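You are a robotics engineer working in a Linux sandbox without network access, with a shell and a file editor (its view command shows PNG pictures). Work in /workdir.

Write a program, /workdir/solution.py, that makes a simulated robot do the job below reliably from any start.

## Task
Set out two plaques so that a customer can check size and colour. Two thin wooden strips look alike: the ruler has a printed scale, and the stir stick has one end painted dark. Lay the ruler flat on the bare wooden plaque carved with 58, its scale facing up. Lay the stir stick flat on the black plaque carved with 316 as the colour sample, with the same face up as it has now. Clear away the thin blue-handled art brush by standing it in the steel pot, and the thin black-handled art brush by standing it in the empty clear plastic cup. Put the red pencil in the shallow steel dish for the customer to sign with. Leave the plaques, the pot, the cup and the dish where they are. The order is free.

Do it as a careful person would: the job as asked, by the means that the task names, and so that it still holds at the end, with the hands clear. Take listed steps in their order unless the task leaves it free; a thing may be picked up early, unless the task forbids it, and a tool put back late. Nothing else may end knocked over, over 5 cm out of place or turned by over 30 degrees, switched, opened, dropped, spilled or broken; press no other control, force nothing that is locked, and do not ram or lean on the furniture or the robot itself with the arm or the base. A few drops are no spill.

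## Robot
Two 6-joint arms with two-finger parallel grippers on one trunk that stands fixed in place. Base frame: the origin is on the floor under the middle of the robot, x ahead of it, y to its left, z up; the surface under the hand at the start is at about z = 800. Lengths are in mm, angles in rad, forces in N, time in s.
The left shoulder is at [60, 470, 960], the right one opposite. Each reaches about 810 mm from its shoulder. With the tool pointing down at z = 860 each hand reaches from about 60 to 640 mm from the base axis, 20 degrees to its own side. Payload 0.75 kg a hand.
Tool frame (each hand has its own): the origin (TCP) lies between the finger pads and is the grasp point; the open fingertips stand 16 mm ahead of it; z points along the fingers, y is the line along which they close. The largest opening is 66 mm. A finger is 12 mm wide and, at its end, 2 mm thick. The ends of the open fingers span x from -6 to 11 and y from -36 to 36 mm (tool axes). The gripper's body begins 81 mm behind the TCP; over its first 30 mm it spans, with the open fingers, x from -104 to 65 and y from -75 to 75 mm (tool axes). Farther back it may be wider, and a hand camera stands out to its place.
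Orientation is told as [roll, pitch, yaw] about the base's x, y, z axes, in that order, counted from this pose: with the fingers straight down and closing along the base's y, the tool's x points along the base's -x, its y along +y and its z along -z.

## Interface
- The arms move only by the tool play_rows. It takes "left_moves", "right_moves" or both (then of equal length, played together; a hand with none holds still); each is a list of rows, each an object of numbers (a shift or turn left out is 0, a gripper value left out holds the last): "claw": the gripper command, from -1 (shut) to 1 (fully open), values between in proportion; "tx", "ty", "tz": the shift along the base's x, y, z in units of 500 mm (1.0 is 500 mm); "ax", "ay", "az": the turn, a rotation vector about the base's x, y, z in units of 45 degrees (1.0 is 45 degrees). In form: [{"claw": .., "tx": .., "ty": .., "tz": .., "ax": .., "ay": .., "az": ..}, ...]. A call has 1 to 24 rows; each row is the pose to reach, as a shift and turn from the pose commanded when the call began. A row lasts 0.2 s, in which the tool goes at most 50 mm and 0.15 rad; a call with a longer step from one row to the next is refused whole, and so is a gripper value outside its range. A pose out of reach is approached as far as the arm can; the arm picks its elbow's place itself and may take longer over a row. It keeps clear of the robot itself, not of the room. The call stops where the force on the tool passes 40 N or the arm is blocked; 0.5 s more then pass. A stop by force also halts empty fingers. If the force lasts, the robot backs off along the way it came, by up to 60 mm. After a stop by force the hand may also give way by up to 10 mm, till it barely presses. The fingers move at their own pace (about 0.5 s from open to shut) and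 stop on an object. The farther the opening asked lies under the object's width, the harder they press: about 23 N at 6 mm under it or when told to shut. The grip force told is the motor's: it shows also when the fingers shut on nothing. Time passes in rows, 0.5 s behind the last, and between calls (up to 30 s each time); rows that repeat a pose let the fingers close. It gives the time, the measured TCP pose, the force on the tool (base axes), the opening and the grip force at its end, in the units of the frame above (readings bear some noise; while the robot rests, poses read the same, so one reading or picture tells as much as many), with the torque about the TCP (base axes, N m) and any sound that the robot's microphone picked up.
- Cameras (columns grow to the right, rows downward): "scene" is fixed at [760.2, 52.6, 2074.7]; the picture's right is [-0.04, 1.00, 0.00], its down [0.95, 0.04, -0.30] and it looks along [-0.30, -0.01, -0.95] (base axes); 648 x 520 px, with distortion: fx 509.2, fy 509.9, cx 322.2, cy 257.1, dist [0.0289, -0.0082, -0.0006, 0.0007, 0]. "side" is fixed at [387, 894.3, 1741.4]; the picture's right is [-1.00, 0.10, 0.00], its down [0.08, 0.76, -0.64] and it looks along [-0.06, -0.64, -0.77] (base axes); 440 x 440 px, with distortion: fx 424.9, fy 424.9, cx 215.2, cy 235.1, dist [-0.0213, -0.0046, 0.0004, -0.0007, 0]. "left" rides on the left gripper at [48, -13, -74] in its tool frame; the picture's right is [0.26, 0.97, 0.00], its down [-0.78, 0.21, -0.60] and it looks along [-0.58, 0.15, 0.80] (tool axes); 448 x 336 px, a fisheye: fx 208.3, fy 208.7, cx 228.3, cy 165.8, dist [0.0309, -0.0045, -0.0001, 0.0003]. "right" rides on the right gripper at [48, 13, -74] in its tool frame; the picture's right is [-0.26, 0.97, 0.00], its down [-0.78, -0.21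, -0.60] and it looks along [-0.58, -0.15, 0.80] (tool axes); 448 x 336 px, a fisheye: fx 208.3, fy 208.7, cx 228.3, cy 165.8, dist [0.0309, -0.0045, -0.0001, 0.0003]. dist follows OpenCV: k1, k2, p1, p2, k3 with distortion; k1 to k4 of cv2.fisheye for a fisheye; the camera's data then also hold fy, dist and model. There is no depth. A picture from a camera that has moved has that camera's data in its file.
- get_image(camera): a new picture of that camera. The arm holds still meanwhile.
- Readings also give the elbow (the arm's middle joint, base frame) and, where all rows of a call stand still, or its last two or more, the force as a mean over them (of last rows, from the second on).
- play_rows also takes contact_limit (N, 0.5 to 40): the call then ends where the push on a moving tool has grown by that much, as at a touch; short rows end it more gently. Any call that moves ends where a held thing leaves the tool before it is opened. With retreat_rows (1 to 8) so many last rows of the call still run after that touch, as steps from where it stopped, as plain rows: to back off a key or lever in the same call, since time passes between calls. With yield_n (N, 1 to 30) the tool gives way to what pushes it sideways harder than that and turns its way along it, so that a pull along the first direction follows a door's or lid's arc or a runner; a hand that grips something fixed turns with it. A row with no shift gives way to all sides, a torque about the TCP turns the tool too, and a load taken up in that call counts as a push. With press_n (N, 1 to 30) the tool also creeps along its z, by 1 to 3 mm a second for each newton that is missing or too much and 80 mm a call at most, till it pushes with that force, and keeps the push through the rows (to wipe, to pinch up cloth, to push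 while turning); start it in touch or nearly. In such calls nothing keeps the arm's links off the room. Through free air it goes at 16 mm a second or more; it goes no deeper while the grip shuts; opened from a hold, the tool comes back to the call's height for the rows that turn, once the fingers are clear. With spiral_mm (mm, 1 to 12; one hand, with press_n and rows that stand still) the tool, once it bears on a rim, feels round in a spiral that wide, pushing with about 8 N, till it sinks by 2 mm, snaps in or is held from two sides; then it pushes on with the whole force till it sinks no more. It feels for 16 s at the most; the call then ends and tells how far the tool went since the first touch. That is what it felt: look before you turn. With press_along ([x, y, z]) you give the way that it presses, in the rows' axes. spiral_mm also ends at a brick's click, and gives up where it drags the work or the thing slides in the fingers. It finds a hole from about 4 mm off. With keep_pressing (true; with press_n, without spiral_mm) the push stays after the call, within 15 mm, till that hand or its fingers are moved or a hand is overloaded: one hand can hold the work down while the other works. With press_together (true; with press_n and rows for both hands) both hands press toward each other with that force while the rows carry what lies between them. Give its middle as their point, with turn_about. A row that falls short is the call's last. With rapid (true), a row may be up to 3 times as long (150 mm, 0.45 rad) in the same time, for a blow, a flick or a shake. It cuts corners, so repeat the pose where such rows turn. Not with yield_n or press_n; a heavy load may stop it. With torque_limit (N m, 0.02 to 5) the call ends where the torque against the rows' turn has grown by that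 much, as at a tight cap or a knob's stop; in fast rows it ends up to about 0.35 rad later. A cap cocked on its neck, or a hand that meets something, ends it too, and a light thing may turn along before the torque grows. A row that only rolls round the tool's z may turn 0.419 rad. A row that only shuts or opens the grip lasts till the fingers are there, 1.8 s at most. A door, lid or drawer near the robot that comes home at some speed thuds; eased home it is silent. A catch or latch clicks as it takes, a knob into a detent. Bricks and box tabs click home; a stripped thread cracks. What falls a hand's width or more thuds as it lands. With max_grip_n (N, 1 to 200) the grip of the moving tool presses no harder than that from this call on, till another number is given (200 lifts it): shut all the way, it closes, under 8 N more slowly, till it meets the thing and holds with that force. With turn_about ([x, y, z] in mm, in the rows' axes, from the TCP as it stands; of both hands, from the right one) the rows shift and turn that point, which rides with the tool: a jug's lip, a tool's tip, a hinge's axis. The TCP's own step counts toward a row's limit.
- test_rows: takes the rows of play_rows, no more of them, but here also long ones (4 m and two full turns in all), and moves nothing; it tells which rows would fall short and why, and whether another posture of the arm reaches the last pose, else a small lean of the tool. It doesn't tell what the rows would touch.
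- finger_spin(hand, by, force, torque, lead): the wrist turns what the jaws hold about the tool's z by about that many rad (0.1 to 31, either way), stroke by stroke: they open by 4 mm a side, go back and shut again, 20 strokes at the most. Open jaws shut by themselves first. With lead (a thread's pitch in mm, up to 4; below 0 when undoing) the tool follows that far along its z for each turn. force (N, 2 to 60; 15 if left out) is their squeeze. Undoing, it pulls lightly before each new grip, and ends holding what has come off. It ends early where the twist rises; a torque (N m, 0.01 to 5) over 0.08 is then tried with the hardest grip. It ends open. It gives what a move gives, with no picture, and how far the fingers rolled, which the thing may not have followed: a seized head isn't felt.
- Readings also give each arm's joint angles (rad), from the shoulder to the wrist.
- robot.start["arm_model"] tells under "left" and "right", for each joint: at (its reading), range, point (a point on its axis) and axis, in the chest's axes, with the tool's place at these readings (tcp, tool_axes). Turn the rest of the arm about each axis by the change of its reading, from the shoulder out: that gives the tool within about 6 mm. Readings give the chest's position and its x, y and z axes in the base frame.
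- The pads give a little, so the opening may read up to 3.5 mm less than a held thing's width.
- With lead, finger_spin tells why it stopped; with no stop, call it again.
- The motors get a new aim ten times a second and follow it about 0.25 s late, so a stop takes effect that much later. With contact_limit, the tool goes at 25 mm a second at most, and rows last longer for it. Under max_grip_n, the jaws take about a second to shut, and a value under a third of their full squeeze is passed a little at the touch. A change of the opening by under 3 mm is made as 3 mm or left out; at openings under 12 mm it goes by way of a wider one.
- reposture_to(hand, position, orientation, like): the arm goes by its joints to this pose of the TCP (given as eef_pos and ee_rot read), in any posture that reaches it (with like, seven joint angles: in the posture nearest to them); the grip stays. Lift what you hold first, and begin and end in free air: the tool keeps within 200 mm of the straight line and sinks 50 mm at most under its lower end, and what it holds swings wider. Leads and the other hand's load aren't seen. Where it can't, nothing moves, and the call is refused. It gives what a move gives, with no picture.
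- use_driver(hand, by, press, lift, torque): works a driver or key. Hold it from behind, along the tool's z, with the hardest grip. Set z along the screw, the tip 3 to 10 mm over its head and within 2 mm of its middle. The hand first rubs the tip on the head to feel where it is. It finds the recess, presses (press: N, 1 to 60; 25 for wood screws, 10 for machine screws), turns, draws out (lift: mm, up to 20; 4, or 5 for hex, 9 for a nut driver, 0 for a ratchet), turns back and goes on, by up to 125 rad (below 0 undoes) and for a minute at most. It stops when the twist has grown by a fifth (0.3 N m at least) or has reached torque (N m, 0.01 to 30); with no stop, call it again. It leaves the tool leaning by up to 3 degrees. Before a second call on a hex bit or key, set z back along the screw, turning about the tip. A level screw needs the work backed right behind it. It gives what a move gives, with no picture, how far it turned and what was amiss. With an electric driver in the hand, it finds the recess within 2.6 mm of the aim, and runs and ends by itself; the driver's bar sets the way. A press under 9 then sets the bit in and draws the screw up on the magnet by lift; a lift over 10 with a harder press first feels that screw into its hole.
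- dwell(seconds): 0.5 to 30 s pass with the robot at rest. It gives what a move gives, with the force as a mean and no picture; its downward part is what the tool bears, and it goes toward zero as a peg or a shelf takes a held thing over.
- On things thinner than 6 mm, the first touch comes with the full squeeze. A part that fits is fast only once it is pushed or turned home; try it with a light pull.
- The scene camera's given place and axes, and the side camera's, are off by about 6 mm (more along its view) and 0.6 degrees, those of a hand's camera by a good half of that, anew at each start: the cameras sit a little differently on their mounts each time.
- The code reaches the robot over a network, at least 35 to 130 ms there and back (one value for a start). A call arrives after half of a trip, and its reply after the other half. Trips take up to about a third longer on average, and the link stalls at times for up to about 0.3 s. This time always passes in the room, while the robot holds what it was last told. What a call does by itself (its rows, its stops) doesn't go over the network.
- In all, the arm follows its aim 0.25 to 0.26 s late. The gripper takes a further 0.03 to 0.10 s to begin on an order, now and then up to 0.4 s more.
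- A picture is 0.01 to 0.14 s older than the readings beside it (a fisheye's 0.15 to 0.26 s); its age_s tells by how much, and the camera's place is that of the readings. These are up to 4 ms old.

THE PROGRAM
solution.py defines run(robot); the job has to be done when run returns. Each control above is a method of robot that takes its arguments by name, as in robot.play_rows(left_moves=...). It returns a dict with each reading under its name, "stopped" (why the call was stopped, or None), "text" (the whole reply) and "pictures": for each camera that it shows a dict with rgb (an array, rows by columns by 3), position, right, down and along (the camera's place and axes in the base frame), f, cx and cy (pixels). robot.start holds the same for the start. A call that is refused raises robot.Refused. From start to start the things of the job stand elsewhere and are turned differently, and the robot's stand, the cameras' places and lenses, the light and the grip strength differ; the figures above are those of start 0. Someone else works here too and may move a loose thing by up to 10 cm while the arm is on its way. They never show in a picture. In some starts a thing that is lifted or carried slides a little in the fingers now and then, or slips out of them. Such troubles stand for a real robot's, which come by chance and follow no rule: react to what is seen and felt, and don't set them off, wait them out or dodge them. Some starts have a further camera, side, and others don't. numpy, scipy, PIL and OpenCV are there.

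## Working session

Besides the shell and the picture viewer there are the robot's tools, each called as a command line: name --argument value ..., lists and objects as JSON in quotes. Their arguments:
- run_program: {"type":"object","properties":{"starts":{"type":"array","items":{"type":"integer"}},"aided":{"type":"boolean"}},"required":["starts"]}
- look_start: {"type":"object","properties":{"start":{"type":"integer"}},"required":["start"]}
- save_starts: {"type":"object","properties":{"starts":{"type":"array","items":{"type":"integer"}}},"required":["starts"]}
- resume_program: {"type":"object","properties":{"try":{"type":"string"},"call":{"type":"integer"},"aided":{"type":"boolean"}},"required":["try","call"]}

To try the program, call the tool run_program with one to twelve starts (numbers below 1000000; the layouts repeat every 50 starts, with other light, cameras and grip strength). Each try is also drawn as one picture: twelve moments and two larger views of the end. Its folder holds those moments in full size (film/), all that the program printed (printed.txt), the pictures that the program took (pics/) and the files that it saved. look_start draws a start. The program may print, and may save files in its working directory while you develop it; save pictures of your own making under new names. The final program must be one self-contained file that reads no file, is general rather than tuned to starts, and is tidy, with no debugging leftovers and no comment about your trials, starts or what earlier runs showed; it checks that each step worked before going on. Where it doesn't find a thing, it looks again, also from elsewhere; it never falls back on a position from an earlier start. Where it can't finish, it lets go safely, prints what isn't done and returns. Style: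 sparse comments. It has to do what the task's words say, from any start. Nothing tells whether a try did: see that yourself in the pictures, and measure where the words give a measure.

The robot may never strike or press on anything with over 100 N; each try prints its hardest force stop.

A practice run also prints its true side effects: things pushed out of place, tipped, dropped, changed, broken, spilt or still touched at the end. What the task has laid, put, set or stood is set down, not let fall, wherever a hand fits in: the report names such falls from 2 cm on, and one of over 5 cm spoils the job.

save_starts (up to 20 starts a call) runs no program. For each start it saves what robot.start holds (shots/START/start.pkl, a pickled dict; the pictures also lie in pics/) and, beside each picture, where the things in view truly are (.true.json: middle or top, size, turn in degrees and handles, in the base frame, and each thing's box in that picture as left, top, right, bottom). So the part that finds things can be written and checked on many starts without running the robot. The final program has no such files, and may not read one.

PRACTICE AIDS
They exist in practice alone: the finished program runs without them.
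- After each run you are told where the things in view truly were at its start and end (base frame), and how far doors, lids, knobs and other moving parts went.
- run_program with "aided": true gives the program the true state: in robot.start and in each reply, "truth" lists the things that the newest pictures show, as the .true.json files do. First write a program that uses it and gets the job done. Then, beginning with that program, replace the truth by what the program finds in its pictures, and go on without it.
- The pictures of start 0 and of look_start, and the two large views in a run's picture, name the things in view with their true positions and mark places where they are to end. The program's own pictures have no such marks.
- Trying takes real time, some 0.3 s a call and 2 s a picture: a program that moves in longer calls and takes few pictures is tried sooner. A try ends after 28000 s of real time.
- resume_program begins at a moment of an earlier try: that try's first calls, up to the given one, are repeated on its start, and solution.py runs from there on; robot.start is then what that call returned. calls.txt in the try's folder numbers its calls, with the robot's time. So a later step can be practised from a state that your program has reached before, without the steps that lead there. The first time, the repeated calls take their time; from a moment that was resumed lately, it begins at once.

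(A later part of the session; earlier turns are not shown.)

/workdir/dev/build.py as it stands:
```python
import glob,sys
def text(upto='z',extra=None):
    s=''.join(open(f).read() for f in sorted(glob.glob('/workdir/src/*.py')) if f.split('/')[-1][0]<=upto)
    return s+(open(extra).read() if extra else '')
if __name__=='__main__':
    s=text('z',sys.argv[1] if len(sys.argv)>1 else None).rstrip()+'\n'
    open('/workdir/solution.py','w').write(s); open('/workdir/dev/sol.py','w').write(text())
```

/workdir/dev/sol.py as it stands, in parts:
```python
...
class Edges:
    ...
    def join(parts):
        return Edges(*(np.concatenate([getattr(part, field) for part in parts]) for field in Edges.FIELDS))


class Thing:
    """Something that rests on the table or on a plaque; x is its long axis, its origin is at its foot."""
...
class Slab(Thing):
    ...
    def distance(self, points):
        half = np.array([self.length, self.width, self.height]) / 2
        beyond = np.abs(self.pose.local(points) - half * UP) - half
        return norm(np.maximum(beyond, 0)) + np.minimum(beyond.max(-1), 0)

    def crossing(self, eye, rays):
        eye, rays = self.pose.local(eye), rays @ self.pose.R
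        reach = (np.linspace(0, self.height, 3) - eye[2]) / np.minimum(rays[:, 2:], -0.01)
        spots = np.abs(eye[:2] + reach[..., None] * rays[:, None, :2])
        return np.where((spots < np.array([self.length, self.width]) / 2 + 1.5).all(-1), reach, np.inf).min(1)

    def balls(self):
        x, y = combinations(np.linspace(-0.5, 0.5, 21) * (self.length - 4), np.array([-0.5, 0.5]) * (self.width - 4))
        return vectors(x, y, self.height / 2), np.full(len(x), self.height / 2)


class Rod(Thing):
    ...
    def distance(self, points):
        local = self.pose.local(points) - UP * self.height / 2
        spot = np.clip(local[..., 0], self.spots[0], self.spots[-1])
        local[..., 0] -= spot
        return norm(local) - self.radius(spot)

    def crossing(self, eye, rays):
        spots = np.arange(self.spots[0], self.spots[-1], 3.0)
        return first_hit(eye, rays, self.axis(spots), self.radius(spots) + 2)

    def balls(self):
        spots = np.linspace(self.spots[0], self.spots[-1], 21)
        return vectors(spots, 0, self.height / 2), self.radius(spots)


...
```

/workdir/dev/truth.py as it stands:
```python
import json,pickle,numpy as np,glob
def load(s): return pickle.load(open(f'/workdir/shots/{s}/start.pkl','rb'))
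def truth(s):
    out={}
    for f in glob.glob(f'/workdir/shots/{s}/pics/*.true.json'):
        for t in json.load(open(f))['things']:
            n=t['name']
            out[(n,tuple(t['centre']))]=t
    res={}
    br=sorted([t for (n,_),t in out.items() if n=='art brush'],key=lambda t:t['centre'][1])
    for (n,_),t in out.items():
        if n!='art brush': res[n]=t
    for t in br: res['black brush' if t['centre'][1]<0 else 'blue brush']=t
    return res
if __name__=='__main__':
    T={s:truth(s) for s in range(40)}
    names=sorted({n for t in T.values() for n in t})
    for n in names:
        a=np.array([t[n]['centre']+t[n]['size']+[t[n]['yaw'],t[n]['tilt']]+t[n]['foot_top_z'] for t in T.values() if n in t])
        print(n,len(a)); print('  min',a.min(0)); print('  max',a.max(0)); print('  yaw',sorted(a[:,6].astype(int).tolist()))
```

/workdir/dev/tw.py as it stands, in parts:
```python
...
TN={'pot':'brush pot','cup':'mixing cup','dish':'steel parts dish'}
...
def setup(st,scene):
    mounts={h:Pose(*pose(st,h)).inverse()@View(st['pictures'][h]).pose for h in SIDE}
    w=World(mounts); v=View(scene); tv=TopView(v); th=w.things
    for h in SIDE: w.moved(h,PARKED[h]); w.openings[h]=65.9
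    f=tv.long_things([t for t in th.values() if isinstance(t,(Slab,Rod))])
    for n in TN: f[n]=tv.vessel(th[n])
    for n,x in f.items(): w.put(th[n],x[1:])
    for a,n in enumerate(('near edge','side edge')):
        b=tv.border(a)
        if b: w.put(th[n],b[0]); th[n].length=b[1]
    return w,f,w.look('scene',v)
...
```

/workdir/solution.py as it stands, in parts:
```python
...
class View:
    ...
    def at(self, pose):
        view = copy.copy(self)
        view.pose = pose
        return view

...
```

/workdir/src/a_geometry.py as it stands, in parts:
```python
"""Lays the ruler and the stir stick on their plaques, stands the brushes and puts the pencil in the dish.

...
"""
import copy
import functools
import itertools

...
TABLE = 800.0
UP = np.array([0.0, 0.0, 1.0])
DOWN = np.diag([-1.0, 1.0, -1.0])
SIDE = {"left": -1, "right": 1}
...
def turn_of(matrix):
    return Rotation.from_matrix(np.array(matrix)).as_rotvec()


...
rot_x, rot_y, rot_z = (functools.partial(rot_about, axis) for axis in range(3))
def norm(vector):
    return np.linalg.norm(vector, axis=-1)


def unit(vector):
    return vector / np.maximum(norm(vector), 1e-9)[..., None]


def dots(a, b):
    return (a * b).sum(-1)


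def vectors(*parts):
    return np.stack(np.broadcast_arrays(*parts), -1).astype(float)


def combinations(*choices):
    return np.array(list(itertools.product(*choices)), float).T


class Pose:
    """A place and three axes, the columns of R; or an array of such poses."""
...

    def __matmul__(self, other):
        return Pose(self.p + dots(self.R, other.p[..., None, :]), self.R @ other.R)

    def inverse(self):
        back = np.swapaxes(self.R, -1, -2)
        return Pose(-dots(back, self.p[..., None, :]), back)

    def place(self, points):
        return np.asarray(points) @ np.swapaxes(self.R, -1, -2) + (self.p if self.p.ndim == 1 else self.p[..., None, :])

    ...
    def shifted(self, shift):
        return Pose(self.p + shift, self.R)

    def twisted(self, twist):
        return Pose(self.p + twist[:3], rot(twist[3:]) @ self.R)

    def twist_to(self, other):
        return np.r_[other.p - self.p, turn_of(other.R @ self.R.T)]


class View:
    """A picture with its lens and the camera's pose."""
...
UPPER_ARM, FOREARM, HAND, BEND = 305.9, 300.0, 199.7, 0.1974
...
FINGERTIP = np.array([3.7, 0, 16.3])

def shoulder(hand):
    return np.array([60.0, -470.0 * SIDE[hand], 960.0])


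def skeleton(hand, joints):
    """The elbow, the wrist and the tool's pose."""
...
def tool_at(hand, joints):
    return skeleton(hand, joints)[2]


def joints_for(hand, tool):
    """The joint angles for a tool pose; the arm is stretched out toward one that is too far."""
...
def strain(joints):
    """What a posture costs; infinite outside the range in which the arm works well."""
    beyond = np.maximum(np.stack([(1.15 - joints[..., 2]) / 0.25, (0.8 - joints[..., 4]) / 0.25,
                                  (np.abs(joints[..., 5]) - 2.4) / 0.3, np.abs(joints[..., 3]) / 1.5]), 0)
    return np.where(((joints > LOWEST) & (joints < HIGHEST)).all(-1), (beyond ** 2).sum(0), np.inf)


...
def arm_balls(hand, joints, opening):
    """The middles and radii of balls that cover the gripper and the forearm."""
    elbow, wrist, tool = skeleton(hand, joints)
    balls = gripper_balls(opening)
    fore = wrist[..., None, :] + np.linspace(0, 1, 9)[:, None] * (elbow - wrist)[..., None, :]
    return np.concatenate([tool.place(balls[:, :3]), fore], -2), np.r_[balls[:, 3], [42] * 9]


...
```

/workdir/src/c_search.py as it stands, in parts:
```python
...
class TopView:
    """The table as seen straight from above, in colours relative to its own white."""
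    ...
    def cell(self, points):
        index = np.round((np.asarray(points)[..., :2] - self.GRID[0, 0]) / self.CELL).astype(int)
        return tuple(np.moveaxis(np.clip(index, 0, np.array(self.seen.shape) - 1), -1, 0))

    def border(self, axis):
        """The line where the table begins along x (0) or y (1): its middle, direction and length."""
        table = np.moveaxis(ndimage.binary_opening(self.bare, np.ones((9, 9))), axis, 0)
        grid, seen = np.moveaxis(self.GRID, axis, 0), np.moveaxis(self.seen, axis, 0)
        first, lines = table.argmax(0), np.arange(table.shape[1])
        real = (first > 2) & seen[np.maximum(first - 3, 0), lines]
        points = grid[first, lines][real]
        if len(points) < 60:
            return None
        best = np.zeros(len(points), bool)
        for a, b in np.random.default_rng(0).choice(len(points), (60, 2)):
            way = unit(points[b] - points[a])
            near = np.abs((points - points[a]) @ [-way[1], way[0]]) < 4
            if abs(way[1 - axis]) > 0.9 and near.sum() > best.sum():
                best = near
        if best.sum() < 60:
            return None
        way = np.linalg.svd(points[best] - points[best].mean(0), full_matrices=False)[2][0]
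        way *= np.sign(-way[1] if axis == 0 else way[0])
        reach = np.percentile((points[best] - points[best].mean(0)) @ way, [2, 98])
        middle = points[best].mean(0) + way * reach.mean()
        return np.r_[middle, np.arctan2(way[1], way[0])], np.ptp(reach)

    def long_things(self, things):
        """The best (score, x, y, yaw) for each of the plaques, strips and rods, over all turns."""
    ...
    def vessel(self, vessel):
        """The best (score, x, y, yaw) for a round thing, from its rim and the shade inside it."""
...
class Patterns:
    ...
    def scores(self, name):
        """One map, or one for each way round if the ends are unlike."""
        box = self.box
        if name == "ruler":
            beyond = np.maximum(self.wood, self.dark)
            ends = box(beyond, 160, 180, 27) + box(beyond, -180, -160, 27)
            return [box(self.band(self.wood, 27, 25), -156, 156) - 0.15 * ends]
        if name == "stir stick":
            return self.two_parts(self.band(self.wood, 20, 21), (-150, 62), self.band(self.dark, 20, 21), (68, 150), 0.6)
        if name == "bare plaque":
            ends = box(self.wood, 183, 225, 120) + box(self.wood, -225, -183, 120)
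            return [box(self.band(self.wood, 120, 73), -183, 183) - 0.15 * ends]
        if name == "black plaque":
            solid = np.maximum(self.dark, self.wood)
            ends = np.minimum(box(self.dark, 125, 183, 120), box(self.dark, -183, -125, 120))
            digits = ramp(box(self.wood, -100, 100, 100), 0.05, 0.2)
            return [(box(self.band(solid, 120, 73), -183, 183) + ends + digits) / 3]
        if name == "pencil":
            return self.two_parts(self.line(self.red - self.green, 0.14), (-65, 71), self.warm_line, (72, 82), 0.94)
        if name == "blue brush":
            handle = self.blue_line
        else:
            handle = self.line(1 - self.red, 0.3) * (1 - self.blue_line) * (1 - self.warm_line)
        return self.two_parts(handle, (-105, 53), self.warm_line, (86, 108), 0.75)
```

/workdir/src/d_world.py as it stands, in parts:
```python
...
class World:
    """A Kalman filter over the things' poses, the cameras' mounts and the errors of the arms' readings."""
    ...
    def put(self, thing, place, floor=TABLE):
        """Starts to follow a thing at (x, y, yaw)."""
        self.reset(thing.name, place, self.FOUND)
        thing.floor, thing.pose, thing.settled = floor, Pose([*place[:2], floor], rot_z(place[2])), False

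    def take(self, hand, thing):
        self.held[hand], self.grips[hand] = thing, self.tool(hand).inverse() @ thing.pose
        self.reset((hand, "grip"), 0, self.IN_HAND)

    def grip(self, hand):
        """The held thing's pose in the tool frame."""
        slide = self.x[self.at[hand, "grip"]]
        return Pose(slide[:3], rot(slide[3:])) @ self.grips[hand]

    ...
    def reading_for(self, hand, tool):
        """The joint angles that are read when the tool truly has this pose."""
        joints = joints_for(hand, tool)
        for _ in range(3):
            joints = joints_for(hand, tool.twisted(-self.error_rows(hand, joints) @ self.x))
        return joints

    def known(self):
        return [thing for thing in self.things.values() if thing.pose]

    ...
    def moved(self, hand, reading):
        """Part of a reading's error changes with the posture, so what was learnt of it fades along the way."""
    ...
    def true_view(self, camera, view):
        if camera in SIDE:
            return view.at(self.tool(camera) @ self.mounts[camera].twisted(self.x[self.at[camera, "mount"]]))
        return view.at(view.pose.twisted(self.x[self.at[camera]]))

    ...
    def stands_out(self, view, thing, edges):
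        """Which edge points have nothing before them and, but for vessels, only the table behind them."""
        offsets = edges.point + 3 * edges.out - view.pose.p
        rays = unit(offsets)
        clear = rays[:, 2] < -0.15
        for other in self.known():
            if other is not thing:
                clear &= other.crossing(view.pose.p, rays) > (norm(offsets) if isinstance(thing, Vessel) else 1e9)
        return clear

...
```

```bash
cd /workdir; cat > src/e_plan.py <<'E'
# ---------------------------------------------------------------- choosing grasps, places and ways

HOVER = 100.0
PARKED = {hand: Pose([105, -225 * side, 1100], rot_z(1.39 * side) @ DOWN) for hand, side in SIDE.items()}


class Setback(Exception):
    """A step did not work out, so the table has to be looked over again."""


@dataclasses.dataclass
class Plan:
    """grasp: the tool in the thing's frame; goal: the thing in the target's frame; entry: from there to the way in."""

    cost: float
    hand: str
    thing: Thing
    target: Thing
    grasp: Pose
    goal: Pose
    entry: np.ndarray


def jaw_gap(thing):
    return thing.width + (16 if isinstance(thing, Slab) else 19)


def is_deep(target):
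    return isinstance(target, Vessel) and target.height > target.rim


def grasps(thing, target):
    """Tool poses in the thing's frame, with the fingertips on the ground, and what each costs."""
    pitches = np.radians([-30, -20, -10, 0, 10, 20, 30])
    if isinstance(thing, Slab):
        spot, pitch, turn = combinations(np.arange(-75, 76, 15), pitches * 0.75, (0, np.pi))
        cost = (spot / 25) ** 2 + (pitch / 0.1) ** 2
    elif is_deep(target):
        spot, pitch, turn = combinations((30, 40, 50, 60), pitches, (0, np.pi))
        cost = ((spot - 42) / 15) ** 2 + (pitch / 0.3) ** 2 + 4 * (turn == 0)
    else:
        spot, pitch, turn = combinations(np.arange(-50, 51, 12.5), pitches, (0, np.pi))
        cost = ((spot + 15 * np.cos(turn)) / 22) ** 2 + (pitch / 0.25) ** 2
    R = rot_z(turn) @ rot_y(pitch) @ DOWN
    return Pose(vectors(spot, 0, 4.9 * np.abs(np.sin(pitch))) - R @ FINGERTIP, R), cost


def goals(thing, target):
    """Poses in the target's frame at which to let the thing go, the ways in and what each costs."""
    if isinstance(target, Slab):
        along, across, tilt, turn = combinations((-20, 0, 20), np.arange(-30, 31, 10), np.radians(np.arange(-21, 22, 7)), (0, np.pi))
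        poses = Pose(vectors(along, across, target.height + (thing.width / 2 + 2) * np.abs(np.sin(tilt))), rot_x(tilt) @ rot_z(turn))
        return poses, vectors(0 * along, 0, 35), (along / 25) ** 2 + (across / 16) ** 2 + (tilt / 0.2) ** 2
    if not isinstance(target, Vessel):
        return Pose(np.zeros((1, 3)), np.eye(3)), vectors(0, 0, [35]), np.zeros(1)
    headings = np.linspace(0, 2 * np.pi, 24, endpoint=False)
    if is_deep(target):
        heading, turn = combinations(headings, [0])
        foot, depth = np.array([13 - target.foot, 0, 11]), target.height - 11
        slope = np.arctan2(depth, target.foot + target.rim - 30)
        entry = rot_z(heading) @ np.array([-foot[0], 0, depth + 25])
    else:
        heading, turn = combinations(headings, (0, np.pi))
        foot = np.array([22 - target.foot, 0, 12])
        slope = np.arctan2(target.height - 3, target.foot + target.rim - 24)
        entry = vectors(0 * heading, 0, target.height + 15)
    leaning = Pose(rot_z(heading) @ foot, rot_z(heading) @ rot_y(-slope))
    return leaning @ Pose(vectors(thing.length / 2, 0 * turn, -thing.height / 2), rot_z(turn)), entry, 0 * heading


def between(start, end, step):
    """Poses along the straight line, without the first."""
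    twist = start.twist_to(end)
    count = int(norm(twist[:3]) / step) + 1
    return [start.twisted(twist * share) for share in np.arange(1, count + 1) / count]


def stack(poses):
    return Pose(np.stack([pose.p for pose in poses]), np.stack([pose.R for pose in poses]))


def sweep(hand, stops, shift, turn):
    """Joint angles from stop to stop, in steps that move the tool by no more than shift and turn."""
    steps = []
    for start, end in zip(stops, stops[1:]):
        tools = tool_at(hand, np.linspace(start, end, 13))
        turns = np.arccos(np.clip((dots(tools.R[1:], tools.R[:-1]).sum(-1) - 1) / 2, -1, 1))
        count = int(12 * max(norm(np.diff(tools.p, axis=0)).max() / shift, turns.max() / turn)) + 1
        steps += list(np.linspace(start, end, count + 1)[1:])
    return np.array(steps)


def raised(hand, tool, height):
    """The pose lifted to that height, and drawn in as far as the arm's reach asks."""
    wrist = tool.p + (height - tool.p[2]) * UP - HAND * tool.R[:, 2] - shoulder(hand)
    excess = max(0, norm(wrist[:2]) - np.sqrt(max(590 ** 2 - wrist[2] ** 2, 0)))
    return Pose(np.r_[tool.p[:2] - excess * unit(wrist[:2]), height], tool.R)


def crowding(gap):
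    return np.where(gap > 2.5, (np.maximum(16 - gap, 0) / 4) ** 2, np.inf)


class Planner:
    def __init__(self, world):
        self.world = world

    def gaps(self, points, ignore=()):
        """How far each point is from the things and from the robot's platform."""
        gaps = np.hypot(np.maximum(points[..., 0] - 175, 0), np.maximum(points[..., 2] - 835, 0))
        for thing in self.world.known():
            if thing not in ignore and not isinstance(thing, Border):
                gaps = np.minimum(gaps, thing.distance(points))
        return gaps

    def clearance(self, hand, joints, opening, thing=None, grip=None, touching=None):
        """The narrowest gap in each posture. The fingertips and their load may meet the table and what is in touching."""
        middles, radii = arm_balls(hand, joints, opening)
        big = radii > 10
        fine, fine_radii, bulk = middles[..., ~big, :], radii[~big], middles[..., big, :]
        if grip:
            load, load_radii = thing.balls()
            fine = np.concatenate([fine, (tool_at(hand, joints) @ grip).place(load)], -2)
            fine_radii = np.r_[fine_radii, load_radii]
        fine_gaps = self.gaps(fine, (thing, touching))
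        if touching is None:
            fine_gaps = np.minimum(fine_gaps, fine[..., 2] - TABLE)
        idle, idle_radii = self.world.arm(other(hand))
        bulk_gaps = np.minimum.reduce([
            self.gaps(bulk, [thing]), bulk[..., 2] - TABLE,
            np.hypot(np.maximum(norm(bulk[..., :2] - shoulder(hand)[:2]) - 65, 0), np.maximum(bulk[..., 2] - 990, 0)),
            (norm(bulk[..., None, :] - idle[idle_radii > 22]) - idle_radii[idle_radii > 22]).min(-1) - 15])
        return np.minimum((fine_gaps - fine_radii).min(-1), (bulk_gaps - radii[big]).min(-1) - 3)

    def descent_cost(self, hand, thing, tools):
        steps = tools[:, None].shifted(np.outer([0, 12, 30, 60, HOVER], UP))
        joints = joints_for(hand, steps)
        gap = self.clearance(hand, joints, jaw_gap(thing), thing, touching=thing).min(-1)
        return crowding(gap) + strain(joints[:, 0]) + np.where(np.isfinite(strain(joints[:, 3])), 0, np.inf)

    def delivery_cost(self, hand, thing, target, tool, grip, entry):
        way_in = joints_for(hand, tool.shifted(np.outer(np.linspace(0, 1, 6), entry)))
        way_out = joints_for(hand, tool.shifted(np.outer([0, -25, -50], tool.R[:, 2])))
        gap = min(self.clearance(hand, way_in, thing.width, thing, grip, target).min(),
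                  self.clearance(hand, way_out, jaw_gap(thing) + 10, thing, touching=target).min())
        return crowding(gap - 4) + 0.3 * strain(way_in).max() + 0.1 * strain(way_out).max()

    def deliveries(self, hand, thing, target, holds, costs):
        """The cheapest plan that takes one of these grasps on to the target."""
        poses, entries, goal_costs = goals(thing, target)
        tools = (target.pose @ poses)[None] @ holds[:, None]
        joints = joints_for(hand, tools)
        swing = np.abs(joints - joints_for(hand, thing.pose @ holds)[:, None])[..., 3:].sum(-1)
        total = costs[:, None] + goal_costs + strain(joints) + 0.25 * swing
        best = None
        for index in np.argsort(total, axis=None)[:500]:
            i, j = np.unravel_index(index, total.shape)
            if total[i, j] >= (best.cost if best else np.inf):
                break
            cost = total[i, j] + self.delivery_cost(hand, thing, target, tools[i, j], holds[i].inverse(), target.pose.R @ entries[j])
            if cost < (best.cost if best else np.inf):
                best = Plan(cost, hand, thing, target, holds[i], poses[j], entries[j])
        return best

    def direct(self, thing, target, hands=SIDE):
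        holds, costs = grasps(thing, target)
        plans = []
        for hand in hands:
            total = costs + strain(joints_for(hand, thing.pose @ holds)) * 0
            reached = np.isfinite(total)
            if reached.any():
                total[reached] += self.descent_cost(hand, thing, thing.pose @ holds[reached])
                usable = np.isfinite(total)
                plans.append(self.deliveries(hand, thing, target, holds[usable], total[usable]) if usable.any() else None)
        return min(filter(None, plans), key=lambda plan: plan.cost, default=None)

    def onward(self, hand, target):
        """The plan for a thing that is already in the hand."""
        return self.deliveries(hand, self.world.held[hand], target, stack([self.world.grip(hand).inverse()]), np.zeros(1))

    def free_spots(self, thing, top):
        """Empty places on the table for the thing, each as a target, with the room around it."""
        x, y, yaw = combinations(np.arange(260, 521, 30), np.arange(-560, 561, 30), np.radians(np.arange(0, 360, 30)))
        poses = Pose(vectors(x, y, TABLE), rot_z(yaw))
        points = poses.place(thing.balls()[0][::2])
        room = np.minimum(self.gaps(points, [thing]), top.room(thing)[top.cell(points)]).min(-1)
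        return poses[room > 14], room[room > 14]

    def relay(self, thing, target, top):
        """The first leg of the cheapest way to the target by way of a free spot on the table."""
        poses, room = self.free_spots(thing, top)
        holds, costs = grasps(thing, target)
        nearest = min(SIDE, key=lambda hand: norm(shoulder(hand) - target.pose.p))
        first = min(SIDE, key=lambda hand: norm(shoulder(hand) - thing.pose.p))
        easiest = np.argsort(costs)[:4]
        rough = (strain(joints_for(nearest, poses[:, None] @ holds[easiest])) + costs[easiest]).min(-1)
        rough += (np.maximum(norm(poses.p - shoulder(first)) - 540, 0) / 25) ** 2 + (np.maximum(50 - room, 0) / 12) ** 2
        start, best = thing.pose, None
        for index in np.argsort(rough + norm(poses.p - start.p) / 300)[:25]:
            spot = Thing("table")
            spot.pose = poses[index]
            leg = self.direct(thing, spot)
            thing.pose = spot.pose
            rest = leg and self.direct(thing, target)
            thing.pose = start
            if rest:
                leg.cost += rest.cost + (max(50 - room[index], 0) / 12) ** 2 + 10
                best = min(best or leg, leg, key=lambda plan: plan.cost)
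                if best.cost < 20:
                    break
        return best

    def plan(self, thing, target, top):
        plan = self.direct(thing, target)
        if plan and plan.cost < 18:
            return plan
        return min(filter(None, [plan, self.relay(thing, target, top)]), key=lambda plan: plan.cost, default=None)

    def route(self, hand, end, opening):
        """Tool poses that lead to the end through free air, as low as is safe."""
        world = self.world
        start, thing = world.tool(hand), world.held[hand]
        best, lowest = None, np.inf
        for rise in (None, 0, 25, 55, 90, 130, 180, 240, 300):
            stops = [end]
            if rise is not None:
                up, over = (raised(hand, pose, max(start.p[2], end.p[2]) + rise) for pose in (start, end))
                stops = between(start, up, 40) + [over] + between(over, end, 40)
            joints = sweep(hand, joints_for(hand, stack([start] + stops)), 14, 0.08)
            gaps = self.clearance(hand, joints, opening, thing, thing and world.grip(hand))
            cost = ((np.maximum(28 - gaps, 0) / 10) ** 4).sum() / 4 + (rise or 0) / 25 + 0.3 * (rise is not None)
            if cost < lowest and gaps.min() > min(3, gaps[0] - 2, gaps[-1] - 2) and joints[:, 4].min() > 0.15:
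                best, lowest = stops, cost
        if best is None:
            raise Setback("no free way")
        return best


E
cat > src/f_arm.py <<'E'
# ---------------------------------------------------------------- moving an arm

def read_pose(reply, hand):
    return Pose(reply[f"{hand}_eef_pos"], Rotation.from_euler("xyz", reply[f"{hand}_ee_rot"]).as_matrix() @ DOWN)


class Arm:
    """Takes the tool to true poses, making up for the joints' offsets, sag and friction."""

    def __init__(self, robot, world, hand):
        self.robot, self.world, self.hand = robot, world, hand
        self.read(robot.start)
        self.start_anew()

    def start_anew(self):
        self.aim = self.command = self.world.joints(self.hand)
        self.sag, self.way = np.zeros(6), np.zeros(6)

    def read(self, reply):
        self.world.openings[self.hand] = reply[f"{self.hand}_opening"]
        self.world.moved(self.hand, read_pose(reply, self.hand))

    @property
    def tool(self):
        return self.world.tool(self.hand)

    @property
    def opening(self):
        return self.world.openings[self.hand]

    def friction(self, joints):
        """How far each joint trails its command; the shoulder's friction grows with its load."""
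        reach = norm((skeleton(self.hand, joints)[1] - shoulder(self.hand))[:2])
        return np.radians([0.17, 0.22 + 0.0015 * reach, 0.35, 0.15, 0.2, 0.2])

    def play(self, commands, opening=None):
        for first in range(0, len(commands), 24):
            start, rows = tool_at(self.hand, self.command), []
            for joints in commands[first:first + 24]:
                twist = start.twist_to(tool_at(self.hand, joints)) / np.repeat([500, np.pi / 4], 3)
                rows.append(dict(zip(("tx", "ty", "tz", "ax", "ay", "az"), twist.tolist())))
            if opening is not None:
                rows[0]["claw"] = float(np.clip(opening / 33 - 1, -1, 1))
            reply = self.robot.play_rows(**{f"{self.hand}_moves": rows})
            self.command = joints
            self.read(reply)
            if reply["stopped"]:
                self.start_anew()
                raise Setback(f"the {self.hand} arm was stopped: {reply['stopped']}")

    def follow(self, poses, step=20, opening=None, pressing=False):
        stops = [self.command]
        self.aim = self.aim if pressing else self.world.joints(self.hand)
        for pose in poses:
            aim = self.world.reading_for(self.hand, pose)
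            self.way = np.where(np.abs(aim - self.aim) > 0.003, np.sign(aim - self.aim), self.way)
            self.aim = aim
            stops.append(aim + self.sag + self.way * self.friction(aim))
        self.play(np.vstack([sweep(self.hand, stops, step, step / 330), stops[-1]]), opening)
        if not pressing:
            self.sag = self.sag + self.aim - self.world.joints(self.hand)

    def slide(self, pose, step=20):
        self.follow(between(self.tool, pose, 30), step)

    def is_at(self, pose, tolerance):
        twist = self.tool.twist_to(pose)
        return (norm(twist[:2]) < tolerance and abs(twist[2]) < 1.5 * tolerance and norm(twist[3:]) < tolerance / 110)

    def settle(self, pose, tolerance):
        for _ in range(6):
            if self.is_at(pose, tolerance):
                return True
            self.slide(pose)
        return self.is_at(pose, tolerance)

    def touch(self, pose, deepest):
        """Goes down to the pose and on until the hand stays behind. Tells whether it did."""
        for depth in np.arange(2, deepest + 1, 2.5):
            self.follow([pose.shifted(-depth * UP)], step=6, pressing=True)
            if self.tool.p[2] - pose.p[2] + depth > 3.5:
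                return True
        return False

    def set_opening(self, opening):
        self.play([self.command] * 3, opening)


E
cat > src/g_job.py <<'E'
# ---------------------------------------------------------------- the job

TARGETS = {"ruler": "bare plaque", "stir stick": "black plaque", "pencil": "dish", "blue brush": "pot", "black brush": "cup"}


class Job:
    def __init__(self, robot):
        self.robot = robot
        start = robot.start
        self.world = World({hand: read_pose(start, hand).inverse() @ View(start["pictures"][hand]).pose for hand in SIDE})
        self.things = self.world.things
        self.arms = {hand: Arm(robot, self.world, hand) for hand in SIDE}
        self.planner = Planner(self.world)
        self.top = None
        self.practised = set()

    def picture(self, camera):
        view = View(self.robot.get_image(camera=camera)["pictures"][camera])
        if camera in SIDE:
            self.world.moved(camera, view.pose @ self.world.mounts[camera].inverse())
        return view

    def look(self, camera):
        return self.world.look(camera, self.picture(camera))

    def travel(self, arm, pose, opening=None):
        stops = self.planner.route(arm.hand, pose, max(arm.opening, opening or 0))
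        arm.follow(stops, 28 if self.world.held[arm.hand] else 42, opening)

    def park(self):
        for hand, arm in self.arms.items():
            if not arm.is_at(PARKED[hand], 30):
                self.travel(arm, PARKED[hand], 66)

    def survey(self):
        self.park()
        world, view = self.world, self.picture("scene")
        seen = world.look("scene", view)
        self.top = TopView(world.true_view("scene", view))
        lost = [thing for thing in self.things.values() if not thing.settled and seen.get(thing.name, (0, 0))[0] < 0.7]
        found = self.top.long_things([thing for thing in lost if isinstance(thing, (Slab, Rod))])
        found.update({thing.name: self.top.vessel(thing) for thing in lost if isinstance(thing, Vessel)})
        for name, (score, *place) in found.items():
            if score > 0.45:
                world.put(self.things[name], place)
        for axis, name in enumerate(("near edge", "side edge")):
            border = None if self.things[name].pose else self.top.border(axis)
            if border:
                world.put(self.things[name], border[0])
                self.things[name].length = border[1]
        if lost:
            world.look("scene", view)

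    def confirm(self, camera, thing):
        support, amount = self.look(camera).get(thing.name, (0, 0))
        if support < 0.6:
            raise Setback(f"the {thing.name} is not where it was")

    def pick(self, plan):
        arm, thing = self.arms[plan.hand], plan.thing

        def above(height):
            return (thing.pose @ plan.grasp).shifted(height * UP)

        if plan.hand not in self.practised:
            self.travel(arm, raised(plan.hand, above(0), TABLE + 220), jaw_gap(thing))
            self.confirm(plan.hand, thing)
            self.practised.add(plan.hand)
        self.travel(arm, raised(plan.hand, above(0), above(HOVER).p[2]), jaw_gap(thing))
        self.confirm(plan.hand, thing)
        arm.settle(above(40), 3)
        self.confirm(plan.hand, thing)
        for _ in range(3):
            arm.settle(above(11), 1.3)
            self.confirm(plan.hand, thing)
            if arm.is_at(above(11), 2.2):
                break
        arm.touch(above(0), 12)
        arm.set_opening(0)
        self.world.take(plan.hand, thing)
        arm.slide(above(0).shifted(35 * UP), 10)
        if arm.opening < thing.width * 0.8 - 3.5:
            self.world.held[plan.hand] = None
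            raise Setback(f"the {thing.name} did not come along")
        self.look(plan.hand)

    def deliver(self, hand, target):
        arm, world = self.arms[hand], self.world
        thing, plan = world.held[hand], self.planner.onward(hand, target)
        if not plan:
            raise Setback(f"no way to the {target.name}")

        def on_way(share):
            return target.pose @ plan.goal.shifted(share * plan.entry) @ world.grip(hand).inverse()

        self.travel(arm, on_way(1))
        self.look(hand)
        if isinstance(target, Vessel):
            self.look(other(hand))
            self.look("scene")
            arm.settle(on_way(1), 3)
            arm.settle(on_way(0.4), 3)
            self.look(hand)
            arm.settle(on_way(0.12), 2)
            arm.settle(on_way(0), 2.5)
            self.look(other(hand))
        else:
            arm.settle(on_way(0.3), 2)
            self.look(hand)
            arm.touch(on_way(0), 8)
        arm.set_opening(jaw_gap(thing))
        world.held[hand] = None
        if target.name in self.things:
            thing.settled = True
        else:
            world.put(thing, [*thing.pose.p[:2], np.arctan2(thing.pose.R[1, 0], thing.pose.R[0, 0])])
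        arm.slide(arm.tool.shifted(-50 * arm.tool.R[:, 2]), 12)
        self.look(hand)

    def recover(self):
        for hand, arm in self.arms.items():
            if self.world.held[hand]:
                self.world.held[hand] = None
                arm.set_opening(66)

    def work(self):
        for _ in range(10):
            self.survey()
            left = [name for name in TARGETS if not self.things[name].settled]
            if not left:
                return
            plans = (self.planner.plan(self.things[name], self.things[TARGETS[name]], self.top) for name in left)
            plan = next(filter(None, plans), None)
            if not plan:
                return
            try:
                self.pick(plan)
                self.deliver(plan.hand, plan.target)
            except Setback as setback:
                print(setback)
                self.recover()


def run(robot):
    Job(robot).work()
E
python - <<'E'
s=open('src/a_geometry.py').read()
s=s.replace("import copy\n","import copy\nimport dataclasses\n")
s=s.replace('''def shoulder(hand):''','''def other(hand):
    return "left" if hand == "right" else "right"


def shoulder(hand):''')
open('src/a_geometry.py','w').write(s)
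s=open('src/d_world.py').read()
s=s.replace('''        for other in self.known():
            if other is not thing:
                clear &= other.crossing(''','''        for neighbour in self.known():
            if neighbour is not thing:
                clear &= neighbour.crossing(''')
open('src/d_world.py','w').write(s)
s=open('src/a_geometry.py').read()
s=s.replace('''    def __matmul__(self, other):
        return Pose(self.p + dots(self.R, other.p[..., None, :]), self.R @ other.R)''','''    def __matmul__(self, inner):
        return Pose(self.p + dots(self.R, inner.p[..., None, :]), self.R @ inner.R)''')
s=s.replace('''    def twist_to(self, other):
        return np.r_[other.p - self.p, turn_of(other.R @ self.R.T)]''','''    def twist_to(self, end):
        return np.r_[end.p - self.p, turn_of(end.R @ self.R.T)]''')
open('src/a_geometry.py','w').write(s)
s=open('src/c_search.py').read()
s=s.replace('''    def border(self, axis):''','''    def room(self, thing):
        """How far it is from each cell to anything but bare table and that thing."""
        own = thing.distance(np.dstack([self.GRID, np.full(self.seen.shape, TABLE)])) < 10
        return ndimage.distance_transform_edt(ndimage.binary_closing(self.bare | own, np.ones((4, 4)))) * self.CELL

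    def border(self, axis):''')
open('src/c_search.py','w').write(s)
s=open('src/e_plan.py').read()
s=s.replace('''            total = costs + strain(joints_for(hand, thing.pose @ holds)) * 0
            reached = np.isfinite(total)
            if reached.any():
                total[reached] += self.descent_cost(hand, thing, thing.pose @ holds[reached])
                usable = np.isfinite(total)
                plans.append(self.deliveries(hand, thing, target, holds[usable], total[usable]) if usable.any() else None)
''','''            usable = np.flatnonzero(np.isfinite(strain(joints_for(hand, thing.pose @ holds))))
            if len(usable):
                total = costs[usable] + self.descent_cost(hand, thing, thing.pose @ holds[usable])
                plans.append(self.deliveries(hand, thing, target, holds[usable], total))
''')
open('src/e_plan.py','w').write(s)
E
cd dev; cat > tplan.py <<'E'
from tw import *
from truth import load
def truth_world(s):
    T=truth(s); w=World({})
    for h in SIDE: w.moved(h,PARKED[h]); w.openings[h]=66
    for n,t in w.things.items():
        if TN.get(n,n) in T: tt=T[TN.get(n,n)]; w.put(t,[*tt['centre'][:2],0 if n in TN else np.radians(tt['yaw'])])
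    return w
def show(p):
    if not p: return 'NONE'
    g=p.grasp; tip=g.place(FINGERTIP); pitch=np.degrees(np.arcsin(g.R[0,2])); o=f"{p.hand[0]}{p.cost:.0f} s{tip[0]:.0f} p{pitch:.0f} f{int(g.R[0,0]>0)}"
    if isinstance(p.target,Slab): o+=f" @{p.goal.p[0]:.0f},{p.goal.p[1]:.0f},{np.degrees(np.arcsin(abs(p.goal.R[2,1]))):.0f}"
    if p.target.name=='table': o+=f" R{p.target.pose.p[0]:.0f},{p.target.pose.p[1]:.0f}"
    return o
if __name__=='__main__':
  for s in map(int,sys.argv[1:]) if len(sys.argv)>1 else range(40):
    w=truth_world(s); pl=Planner(w); top=TopView(View(load(s)['pictures']['scene'])); o=[]; t0=time.time()
    x=top.GRID[...,0]; b=top.border(0); top.bare=(x>(b[0][0] if b else 250))&(np.abs(top.GRID[...,1])<600)
    for n,tn in TARGETS.items():
        th=w.things[n]; p=pl.plan(th,w.things[tn],top); t=show(p)
        if p and p.target.name=='table':
            th.pose=p.target.pose; p=pl.plan(th,w.things[tn],top); t+=' > '+show(p)
        if p: th.pose=p.target.pose@p.goal; th.settled=True
        o.append(t)
    print(s,' | '.join(o),f'{time.time()-t0:.1f}s')
E
export OMP_NUM_THREADS=1; python build.py; python tplan.py
```

```text
0 r3 s15 p0 f0 @0,-10,14 | l4 s-15 p0 f1 @-20,-10,14 | l0 s-12 p0 f0 | l2 s40 p0 f1 | r1 s40 p0 f1 0.4s
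1 r1 s0 p0 f0 @0,10,7 | l2 s-15 p0 f1 @0,-10,7 | l0 s12 p0 f1 | l4 s40 p10 f1 | r1 s40 p0 f1 0.3s
2 r0 s0 p0 f0 @0,0,7 | l6 s-15 p0 f1 @-20,-10,21 | l1 s-25 p10 f0 | l12 s-12 p0 f0 R350,40 > r2 s40 p-10 f1 | r1 s40 p0 f1 0.8s
3 r17 s60 p0 f0 @0,0,0 | l2 s-15 p0 f1 @0,-10,7 | l1 s-12 p0 f0 | l6 s40 p10 f1 | r1 s40 p0 f1 0.3s
4 r0 s0 p0 f1 @0,0,0 | l3 s-15 p0 f1 @0,-10,14 | l1 s12 p-10 f1 | l11 s-12 p0 f0 R290,40 > r1 s40 p0 f1 | r1 s40 p0 f1 0.6s
5 r0 s0 p0 f0 @0,0,7 | l7 s-30 p7 f1 @-20,-10,14 | l0 s-12 p0 f0 | l11 s-12 p0 f0 R290,40 > r1 s40 p0 f1 | r1 s40 p0 f1 1.2s
6 r1 s0 p0 f0 @0,0,7 | l16 s-45 p7 f1 @-20,-10,21 | l3 s25 p-20 f1 | r5 s50 p-20 f1 | r1 s40 p0 f1 0.3s
7 r0 s0 p0 f1 @0,0,0 | l5 s-15 p7 f1 @-20,-10,14 | l0 s12 p0 f1 | l14 s40 p20 f1 | r1 s40 p0 f1 0.6s
8 r0 s0 p0 f1 @0,0,0 | l5 s-15 p7 f1 @-20,-10,14 | l0 s25 p0 f1 | l12 s-12 p0 f0 R320,40 > r1 s40 p0 f1 | r1 s40 p0 f1 1.3s
9 r7 s0 p0 f0 @0,-20,21 | l5 s15 p0 f0 @-20,-10,14 | l0 s-12 p0 f0 | l3 s40 p0 f1 | r1 s40 p0 f1 0.4s
10 r0 s0 p0 f1 @0,0,0 | l2 s-15 p0 f1 @0,-10,7 | l0 s-12 p0 f0 | l2 s40 p0 f1 | r1 s40 p0 f1 0.3s
11 r2 s0 p0 f0 @0,0,14 | l9 s-15 p7 f1 @-20,-10,21 | l0 s12 p0 f1 | l6 s40 p10 f1 | r1 s40 p0 f1 0.4s
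12 r0 s0 p0 f1 @0,0,0 | l3 s-15 p0 f1 @0,-10,14 | l0 s-12 p0 f0 | l4 s40 p10 f1 | r1 s40 p-10 f1 0.4s
13 r1 s0 p0 f0 @0,0,7 | l5 s-15 p7 f1 @-20,-10,14 | l1 s12 p-10 f1 | l13 s-12 p0 f0 R320,40 > r1 s40 p0 f1 | r1 s40 p0 f1 0.5s
14 r0 s0 p0 f0 @0,0,0 | l6 s-30 p0 f1 @0,-10,7 | l0 s-12 p0 f0 | l2 s40 p0 f1 | r2 s40 p0 f1 0.6s
15 r1 s-15 p0 f1 @0,0,0 | l5 s-15 p7 f1 @-20,-10,14 | l0 s-12 p0 f0 | l12 s-12 p0 f0 R290,40 > r1 s40 p0 f1 | r1 s40 p0 f1 1.1s
16 r0 s0 p0 f1 @0,0,0 | l1 s15 p0 f0 @0,0,7 | l0 s-12 p0 f0 | l11 s40 p10 f1 | r2 s40 p-10 f1 0.5s
17 r2 s0 p0 f0 @0,-10,14 | l2 s-15 p0 f1 @0,-10,7 | l0 s-12 p0 f0 | l2 s40 p10 f1 | r1 s40 p0 f1 0.3s
18 NONE | l4 s15 p0 f0 @0,-10,14 | l0 s12 p0 f1 | l12 s-12 p0 f0 R320,40 > r1 s40 p0 f1 | NONE 2.7s
19 r0 s0 p0 f0 @0,0,7 | l7 s-15 p0 f1 @-20,-10,21 | l3 s25 p-10 f1 | l12 s-12 p0 f0 R350,40 > r2 s40 p-10 f1 | r1 s40 p-10 f1 0.8s
20 r0 s0 p0 f0 @0,0,0 | l5 s-15 p0 f1 @-20,0,14 | r11 s-12 p0 f0 R320,-20 > l0 s12 p0 f1 | l12 s-12 p0 f0 R320,40 > r1 s40 p0 f1 | r1 s40 p-10 f1 0.7s
21 r0 s0 p0 f0 @0,0,7 | l3 s15 p0 f0 @0,-10,14 | l0 s12 p0 f1 | l3 s40 p10 f1 | r2 s40 p0 f1 0.4s
22 r0 s0 p0 f1 @0,0,0 | l4 s0 p0 f0 @-20,-10,14 | l6 s25 p20 f1 | l4 s40 p10 f1 | r1 s40 p0 f1 0.5s
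23 r0 s0 p0 f0 @0,0,0 | l3 s-15 p0 f1 @0,-10,14 | l0 s12 p0 f1 | l6 s30 p10 f1 | r1 s40 p0 f1 0.4s
24 r2 s0 p0 f1 @0,10,14 | l10 s-30 p7 f1 @-20,-10,21 | l3 s25 p-20 f1 | l12 s-12 p0 f0 R350,40 > r1 s40 p-10 f1 | r1 s40 p0 f1 0.4s
25 r1 s0 p0 f1 @0,0,7 | l6 s-15 p0 f1 @-20,-10,21 | l10 s50 p-30 f1 | l12 s-12 p0 f0 R350,40 > r2 s40 p-10 f1 | r1 s40 p-10 f1 0.8s
26 r3 s0 p0 f1 @0,10,14 | l6 s-15 p0 f1 @-20,-10,21 | l3 s-25 p20 f0 | l12 s-12 p0 f0 R350,40 > r2 s40 p-10 f1 | r1 s40 p0 f1 1.1s
27 r2 s-30 p0 f0 @0,0,0 | l2 s-15 p0 f1 @0,-10,7 | l1 s-12 p10 f0 | l2 s40 p0 f1 | r1 s40 p0 f1 0.3s
28 r7 s0 p0 f0 @0,-20,21 | l4 s-15 p0 f1 @-20,-10,14 | l0 s-12 p0 f0 | l4 s40 p10 f1 | r2 s40 p-20 f1 0.7s
29 r1 s0 p0 f0 @0,0,7 | l4 s-15 p0 f1 @20,10,14 | l0 s12 p0 f1 | l2 s40 p0 f1 | r1 s40 p0 f1 0.3s
30 r1 s0 p0 f0 @0,0,7 | l10 s-30 p7 f1 @-20,-10,21 | l2 s-25 p20 f0 | l12 s-12 p0 f0 R350,40 > r2 s40 p-10 f1 | r1 s40 p0 f1 1.0s
31 r0 s0 p0 f1 @0,0,0 | l5 s15 p-7 f0 @-20,-10,14 | l1 s25 p0 f1 | l11 s-12 p0 f0 R320,40 > r1 s40 p0 f1 | r1 s40 p0 f1 0.6s
32 r0 s0 p0 f0 @0,0,0 | l6 s-15 p0 f1 @-20,-10,21 | l2 s-25 p10 f0 | l12 s-12 p0 f0 R290,40 > r1 s40 p0 f1 | r1 s40 p0 f1 1.0s
33 r0 s0 p0 f1 @0,0,0 | l3 s-15 p0 f1 @-20,0,14 | l1 s-12 p0 f0 | r3 s50 p-20 f1 | r1 s40 p0 f1 0.3s
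34 r1 s0 p0 f0 @0,10,7 | l3 s-15 p0 f1 @0,-10,14 | l1 s-12 p10 f0 | l13 s12 p10 f1 R320,40 > r1 s40 p0 f1 | r1 s40 p0 f1 0.6s
35 r1 s-15 p0 f1 @0,0,0 | l3 s-15 p0 f1 @0,-10,14 | l1 s12 p-10 f1 | l13 s12 p10 f1 R290,40 > r1 s40 p0 f1 | r1 s40 p0 f1 1.2s
36 r0 s0 p0 f0 @0,0,7 | l6 s15 p0 f0 @-20,-10,21 | l1 s25 p0 f1 | l12 s-12 p0 f0 R350,40 > r2 s40 p-10 f1 | r1 s40 p0 f1 0.8s
37 r1 s0 p0 f1 @0,10,7 | l4 s-15 p0 f1 @-20,-10,14 | l0 s-12 p0 f0 | l6 s30 p10 f1 | r1 s40 p0 f1 0.4s
38 r4 s0 p0 f0 @0,0,0 | l5 s-15 p7 f1 @-20,-10,14 | l0 s-12 p0 f0 | l12 s-12 p0 f0 R320,40 > r1 s40 p0 f1 | r1 s40 p0 f1 0.5s
39 r0 s0 p0 f0 @0,0,0 | l10 s-30 p7 f1 @-20,-10,21 | l0 s-12 p0 f0 | r7 s50 p-30 f1 | r1 s40 p0 f1 0.6s
```

```bash
cd /workdir/dev; cat > trace.py <<'E'


# ======== development tracing
import pickle, time, traceback
np.set_printoptions(linewidth=250, suppress=True, precision=1)
_LOG, _CALLS, _STATE = [], [], {}
_TN = {'pot': 'brush pot', 'cup': 'mixing cup', 'dish': 'steel parts dish', 'blue brush': 'art brush', 'black brush': 'art brush'}
def _log(*a): _LOG.append(f"[{len(_CALLS)}] " + ' '.join(map(str, a)))
class _Proxy:
    def __init__(s, r): s._r = r; s.start = r.start; s.Refused = r.Refused
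    def __getattr__(s, n):
        def f(**k):
            r = getattr(s._r, n)(**k); _CALLS.append((n, k, r)); _STATE['r'] = r
            if n == 'play_rows': _STATE['move'] = r
            return r
        return f
def _truth(t):
    T = [x for x in _STATE.get('r', {}).get('truth', []) if x['name'] == _TN.get(t.name, t.name)]
    return min(T, key=lambda x: norm(np.array(x['centre']) - t.pose.p), default=None)
def _wrap(cls, name, after=None, before=None):
    old = getattr(cls, name)
    def new(s, *a, **k):
        if before: before(s, *a, **k)
        r = old(s, *a, **k)
        if after: after(s, r, *a, **k)
        return r
    setattr(cls, name, new)
def _b_look(w, cam, v, *a, **k): _STATE['tool'] = {h: w.tool(h) for h in SIDE}
def _a_look(w, r, cam, v, *a, **k):
    o = ''
    for h in SIDE:
        if h == cam or w.held[h]:
            d = _STATE['tool'][h].twist_to(w.tool(h)); o += f" d{h[0]} {d[:3]}{np.degrees(d[3:])}"
        t = w.held[h]
        if t:
            g = w.x[w.at[h, 'grip']]; o += f" grip {g[:3]}{np.degrees(g[3:])}"; x = _truth(t)
            if x: o += f" est-true {t.pose.place([0, 0, t.height / 2]) - x['centre']} tilt {np.degrees(np.arcsin(t.pose.R[2, 0])):.0f}/{x['tilt']} yaw {np.degrees(np.arctan2(t.pose.R[1, 0], t.pose.R[0, 0])):.0f}/{x['yaw']}"
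    _log('look', cam, ' '.join(f"{n.replace(' ', '')[:7]}:{x[0]:.2f}/{x[1]:.0f}" for n, x in sorted(r.items())), o)
    if hasattr(w, 'search') and r:
        s = w.search; im = cv2.resize(v.rgb.astype(np.uint8), None, fx=2, fy=2, interpolation=cv2.INTER_CUBIC)
        for u, a in zip(s.pixels, w.agree): cv2.circle(im, tuple(((u + .5) * 2 - .5).round().astype(int).tolist()), 1, (0, 255, 0) if a > .3 else (255, 0, 0), -1)
        _STATE.setdefault('ims', {})[len(_CALLS)] = cv2.imencode('.jpg', im[..., ::-1])[1]
_wrap(World, 'look', _a_look, _b_look)
def _a_follow(a, r, poses, *x, **k):
    d = poses[-1].twist_to(a.tool); m = _STATE['move']
    _log(' move', a.hand[0], 'P' if k.get('pressing') else '', poses[-1].p.round(), 'err', d[:3], np.degrees(d[3:]), 'F', m[a.hand + '_force'], 'o', a.opening, 't', m['clock'])
_wrap(Arm, 'follow', _a_follow)
_wrap(Arm, 'set_opening', lambda a, r, o: _log(' jaws', o, '->', a.opening, _STATE['move'][a.hand + '_grip_force'], a.tool.p, _STATE['move']['text'][-90:].replace('\n', ' ') if 'ound' in _STATE['move']['text'] else ''))
def _show(p):
    g = p.grasp
    return f"{p.thing.name}>{p.target.name} {p.hand} cost {p.cost:.0f} spot {g.place(FINGERTIP)[0]:.0f} pitch {np.degrees(np.arcsin(g.R[0, 2])):.0f} flip {int(g.R[0, 0] > 0)} goal {p.goal.p}"
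_wrap(Job, 'pick', before=lambda j, p, *a: _log('PICK', _show(p)))
_wrap(Planner, 'onward', lambda j, p, *a: _log('DELIVER', p and _show(p)))
def _a_survey(j, r, *a, **k):
    o = []
    for t in j.things.values():
        x = t.pose and _truth(t)
        if x: o.append(f"{t.name[:7]}{'*' * t.settled} {(t.pose.p[:2] - x['centre'][:2]).round()}")
        elif not t.pose: o.append(t.name + ' LOST')
    _log('SURVEY', ' '.join(o))
_wrap(Job, 'survey', _a_survey)
_init = Setback.__init__
def _sb(s, *a): _init(s, *a); _log('SETBACK', *a)
Setback.__init__ = _sb
_run = run
def run(robot):
    t0 = time.process_time()
    try:
        _run(_Proxy(robot))
    except Exception:
        _log(traceback.format_exc()); print(traceback.format_exc())
    finally:
        _log('cpu', time.process_time() - t0)
        open('log.txt', 'w').write('\n'.join(_LOG) + '\n')
        pickle.dump((robot.start, _CALLS, _STATE.get('ims')), open('calls.pkl', 'wb'))
E
python build.py trace.py; python -c "
import ast;ast.parse(open('/workdir/solution.py').read())"
```

```text
(no output)
```

run_program --starts '[0]' --aided true

```text
start 0: the program ran to its end; ended at 273 s after 184 calls; force stops 6, the hardest at 49 N; side effects: none; picture: runs/005_start0/film.png
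truly, at the start (base frame, mm): ruler middle [437.0, -365.0, 801.0], turned -98.0 degrees; bare plaque middle [672.0, -346.0, 809.0], turned -94.0 degrees; stir stick middle [470.0, 190.0, 802.0], turned -90.0 degrees; black plaque middle [610.0, 160.0, 809.0], turned -90.0 degrees; art brush middle [410.0, 179.0, 805.0], turned 110.0 degrees; brush pot middle [466.0, -4.0, 852.0], turned 87.0 degrees; art brush middle [333.0, -352.0, 805.0], turned -101.0 degrees; mixing cup middle [348.0, -134.0, 843.0], turned -67.0 degrees; pencil middle [320.0, 133.0, 804.0], turned 72.0 degrees; steel parts dish middle [372.0, 522.0, 820.0], turned 50.0 degrees
truly, at the end (base frame, mm): ruler middle [664.0, -301.0, 821.0], turned -94.0 degrees; bare plaque middle [668.0, -346.0, 809.0], turned -95.0 degrees; stir stick middle [601.0, 183.0, 821.0], turned -90.0 degrees; black plaque middle [609.0, 161.0, 809.0], turned -90.0 degrees; art brush middle [491.0, -12.0, 899.0], turned -15.0 degrees; brush pot middle [466.0, -4.0, 852.0], turned 87.0 degrees; art brush middle [333.0, -352.0, 805.0], turned -102.0 degrees; mixing cup middle [348.0, -134.0, 843.0], turned -67.0 degrees; pencil middle [354.0, 550.0, 833.0], turned 119.0 degrees; steel parts dish middle [372.0, 522.0, 820.0], turned 50.0 degrees
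truly, parts that move: right table drawer slides from 0 (shut) to 320 (open) mm: 0 at the start, 0 to 0 on the way, 0 at the end; middle table drawer slides from 0 (shut) to 320 (open) mm: 0 at the start, 0 to 0 on the way, 0 at the end; left table drawer slides from 0 (shut) to 320 (open) mm: 0 at the start, 0 to 0 on the way, 0 at the end
the left arm was stopped: stopped in row 1 (left hand): the force on the tool passed its limit at 40 N (the readings are from after the stop); the commanded pose is now the measured one
the left arm was stopped: stopped in row 1 (left hand): the force on the tool passed its limit at 40 N (the readings are from after the stop); the commanded pose is now the measured one
the left arm was stopped: stopped in row 1 (left hand): the force on the tool passed its limit at 40 N (the readings are from after the stop); the commanded pose is now the measured one
the left arm was stopped: stopped in row 1 (left hand): the force on the tool passed its limit at 40 N (the readings are from after the stop); the commanded pose is now the measured one
the left arm was stopped: stopped in row 1 (left hand): the force on the tool passed its limit at 40 N (the readings are from after the stop); the commanded pose is now the measured one
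the right arm was stopped: stopped in row 1 (right hand): the force on the tool passed its limit at 49 N (the readings are from after the stop); the commanded pose is now the measured one
```

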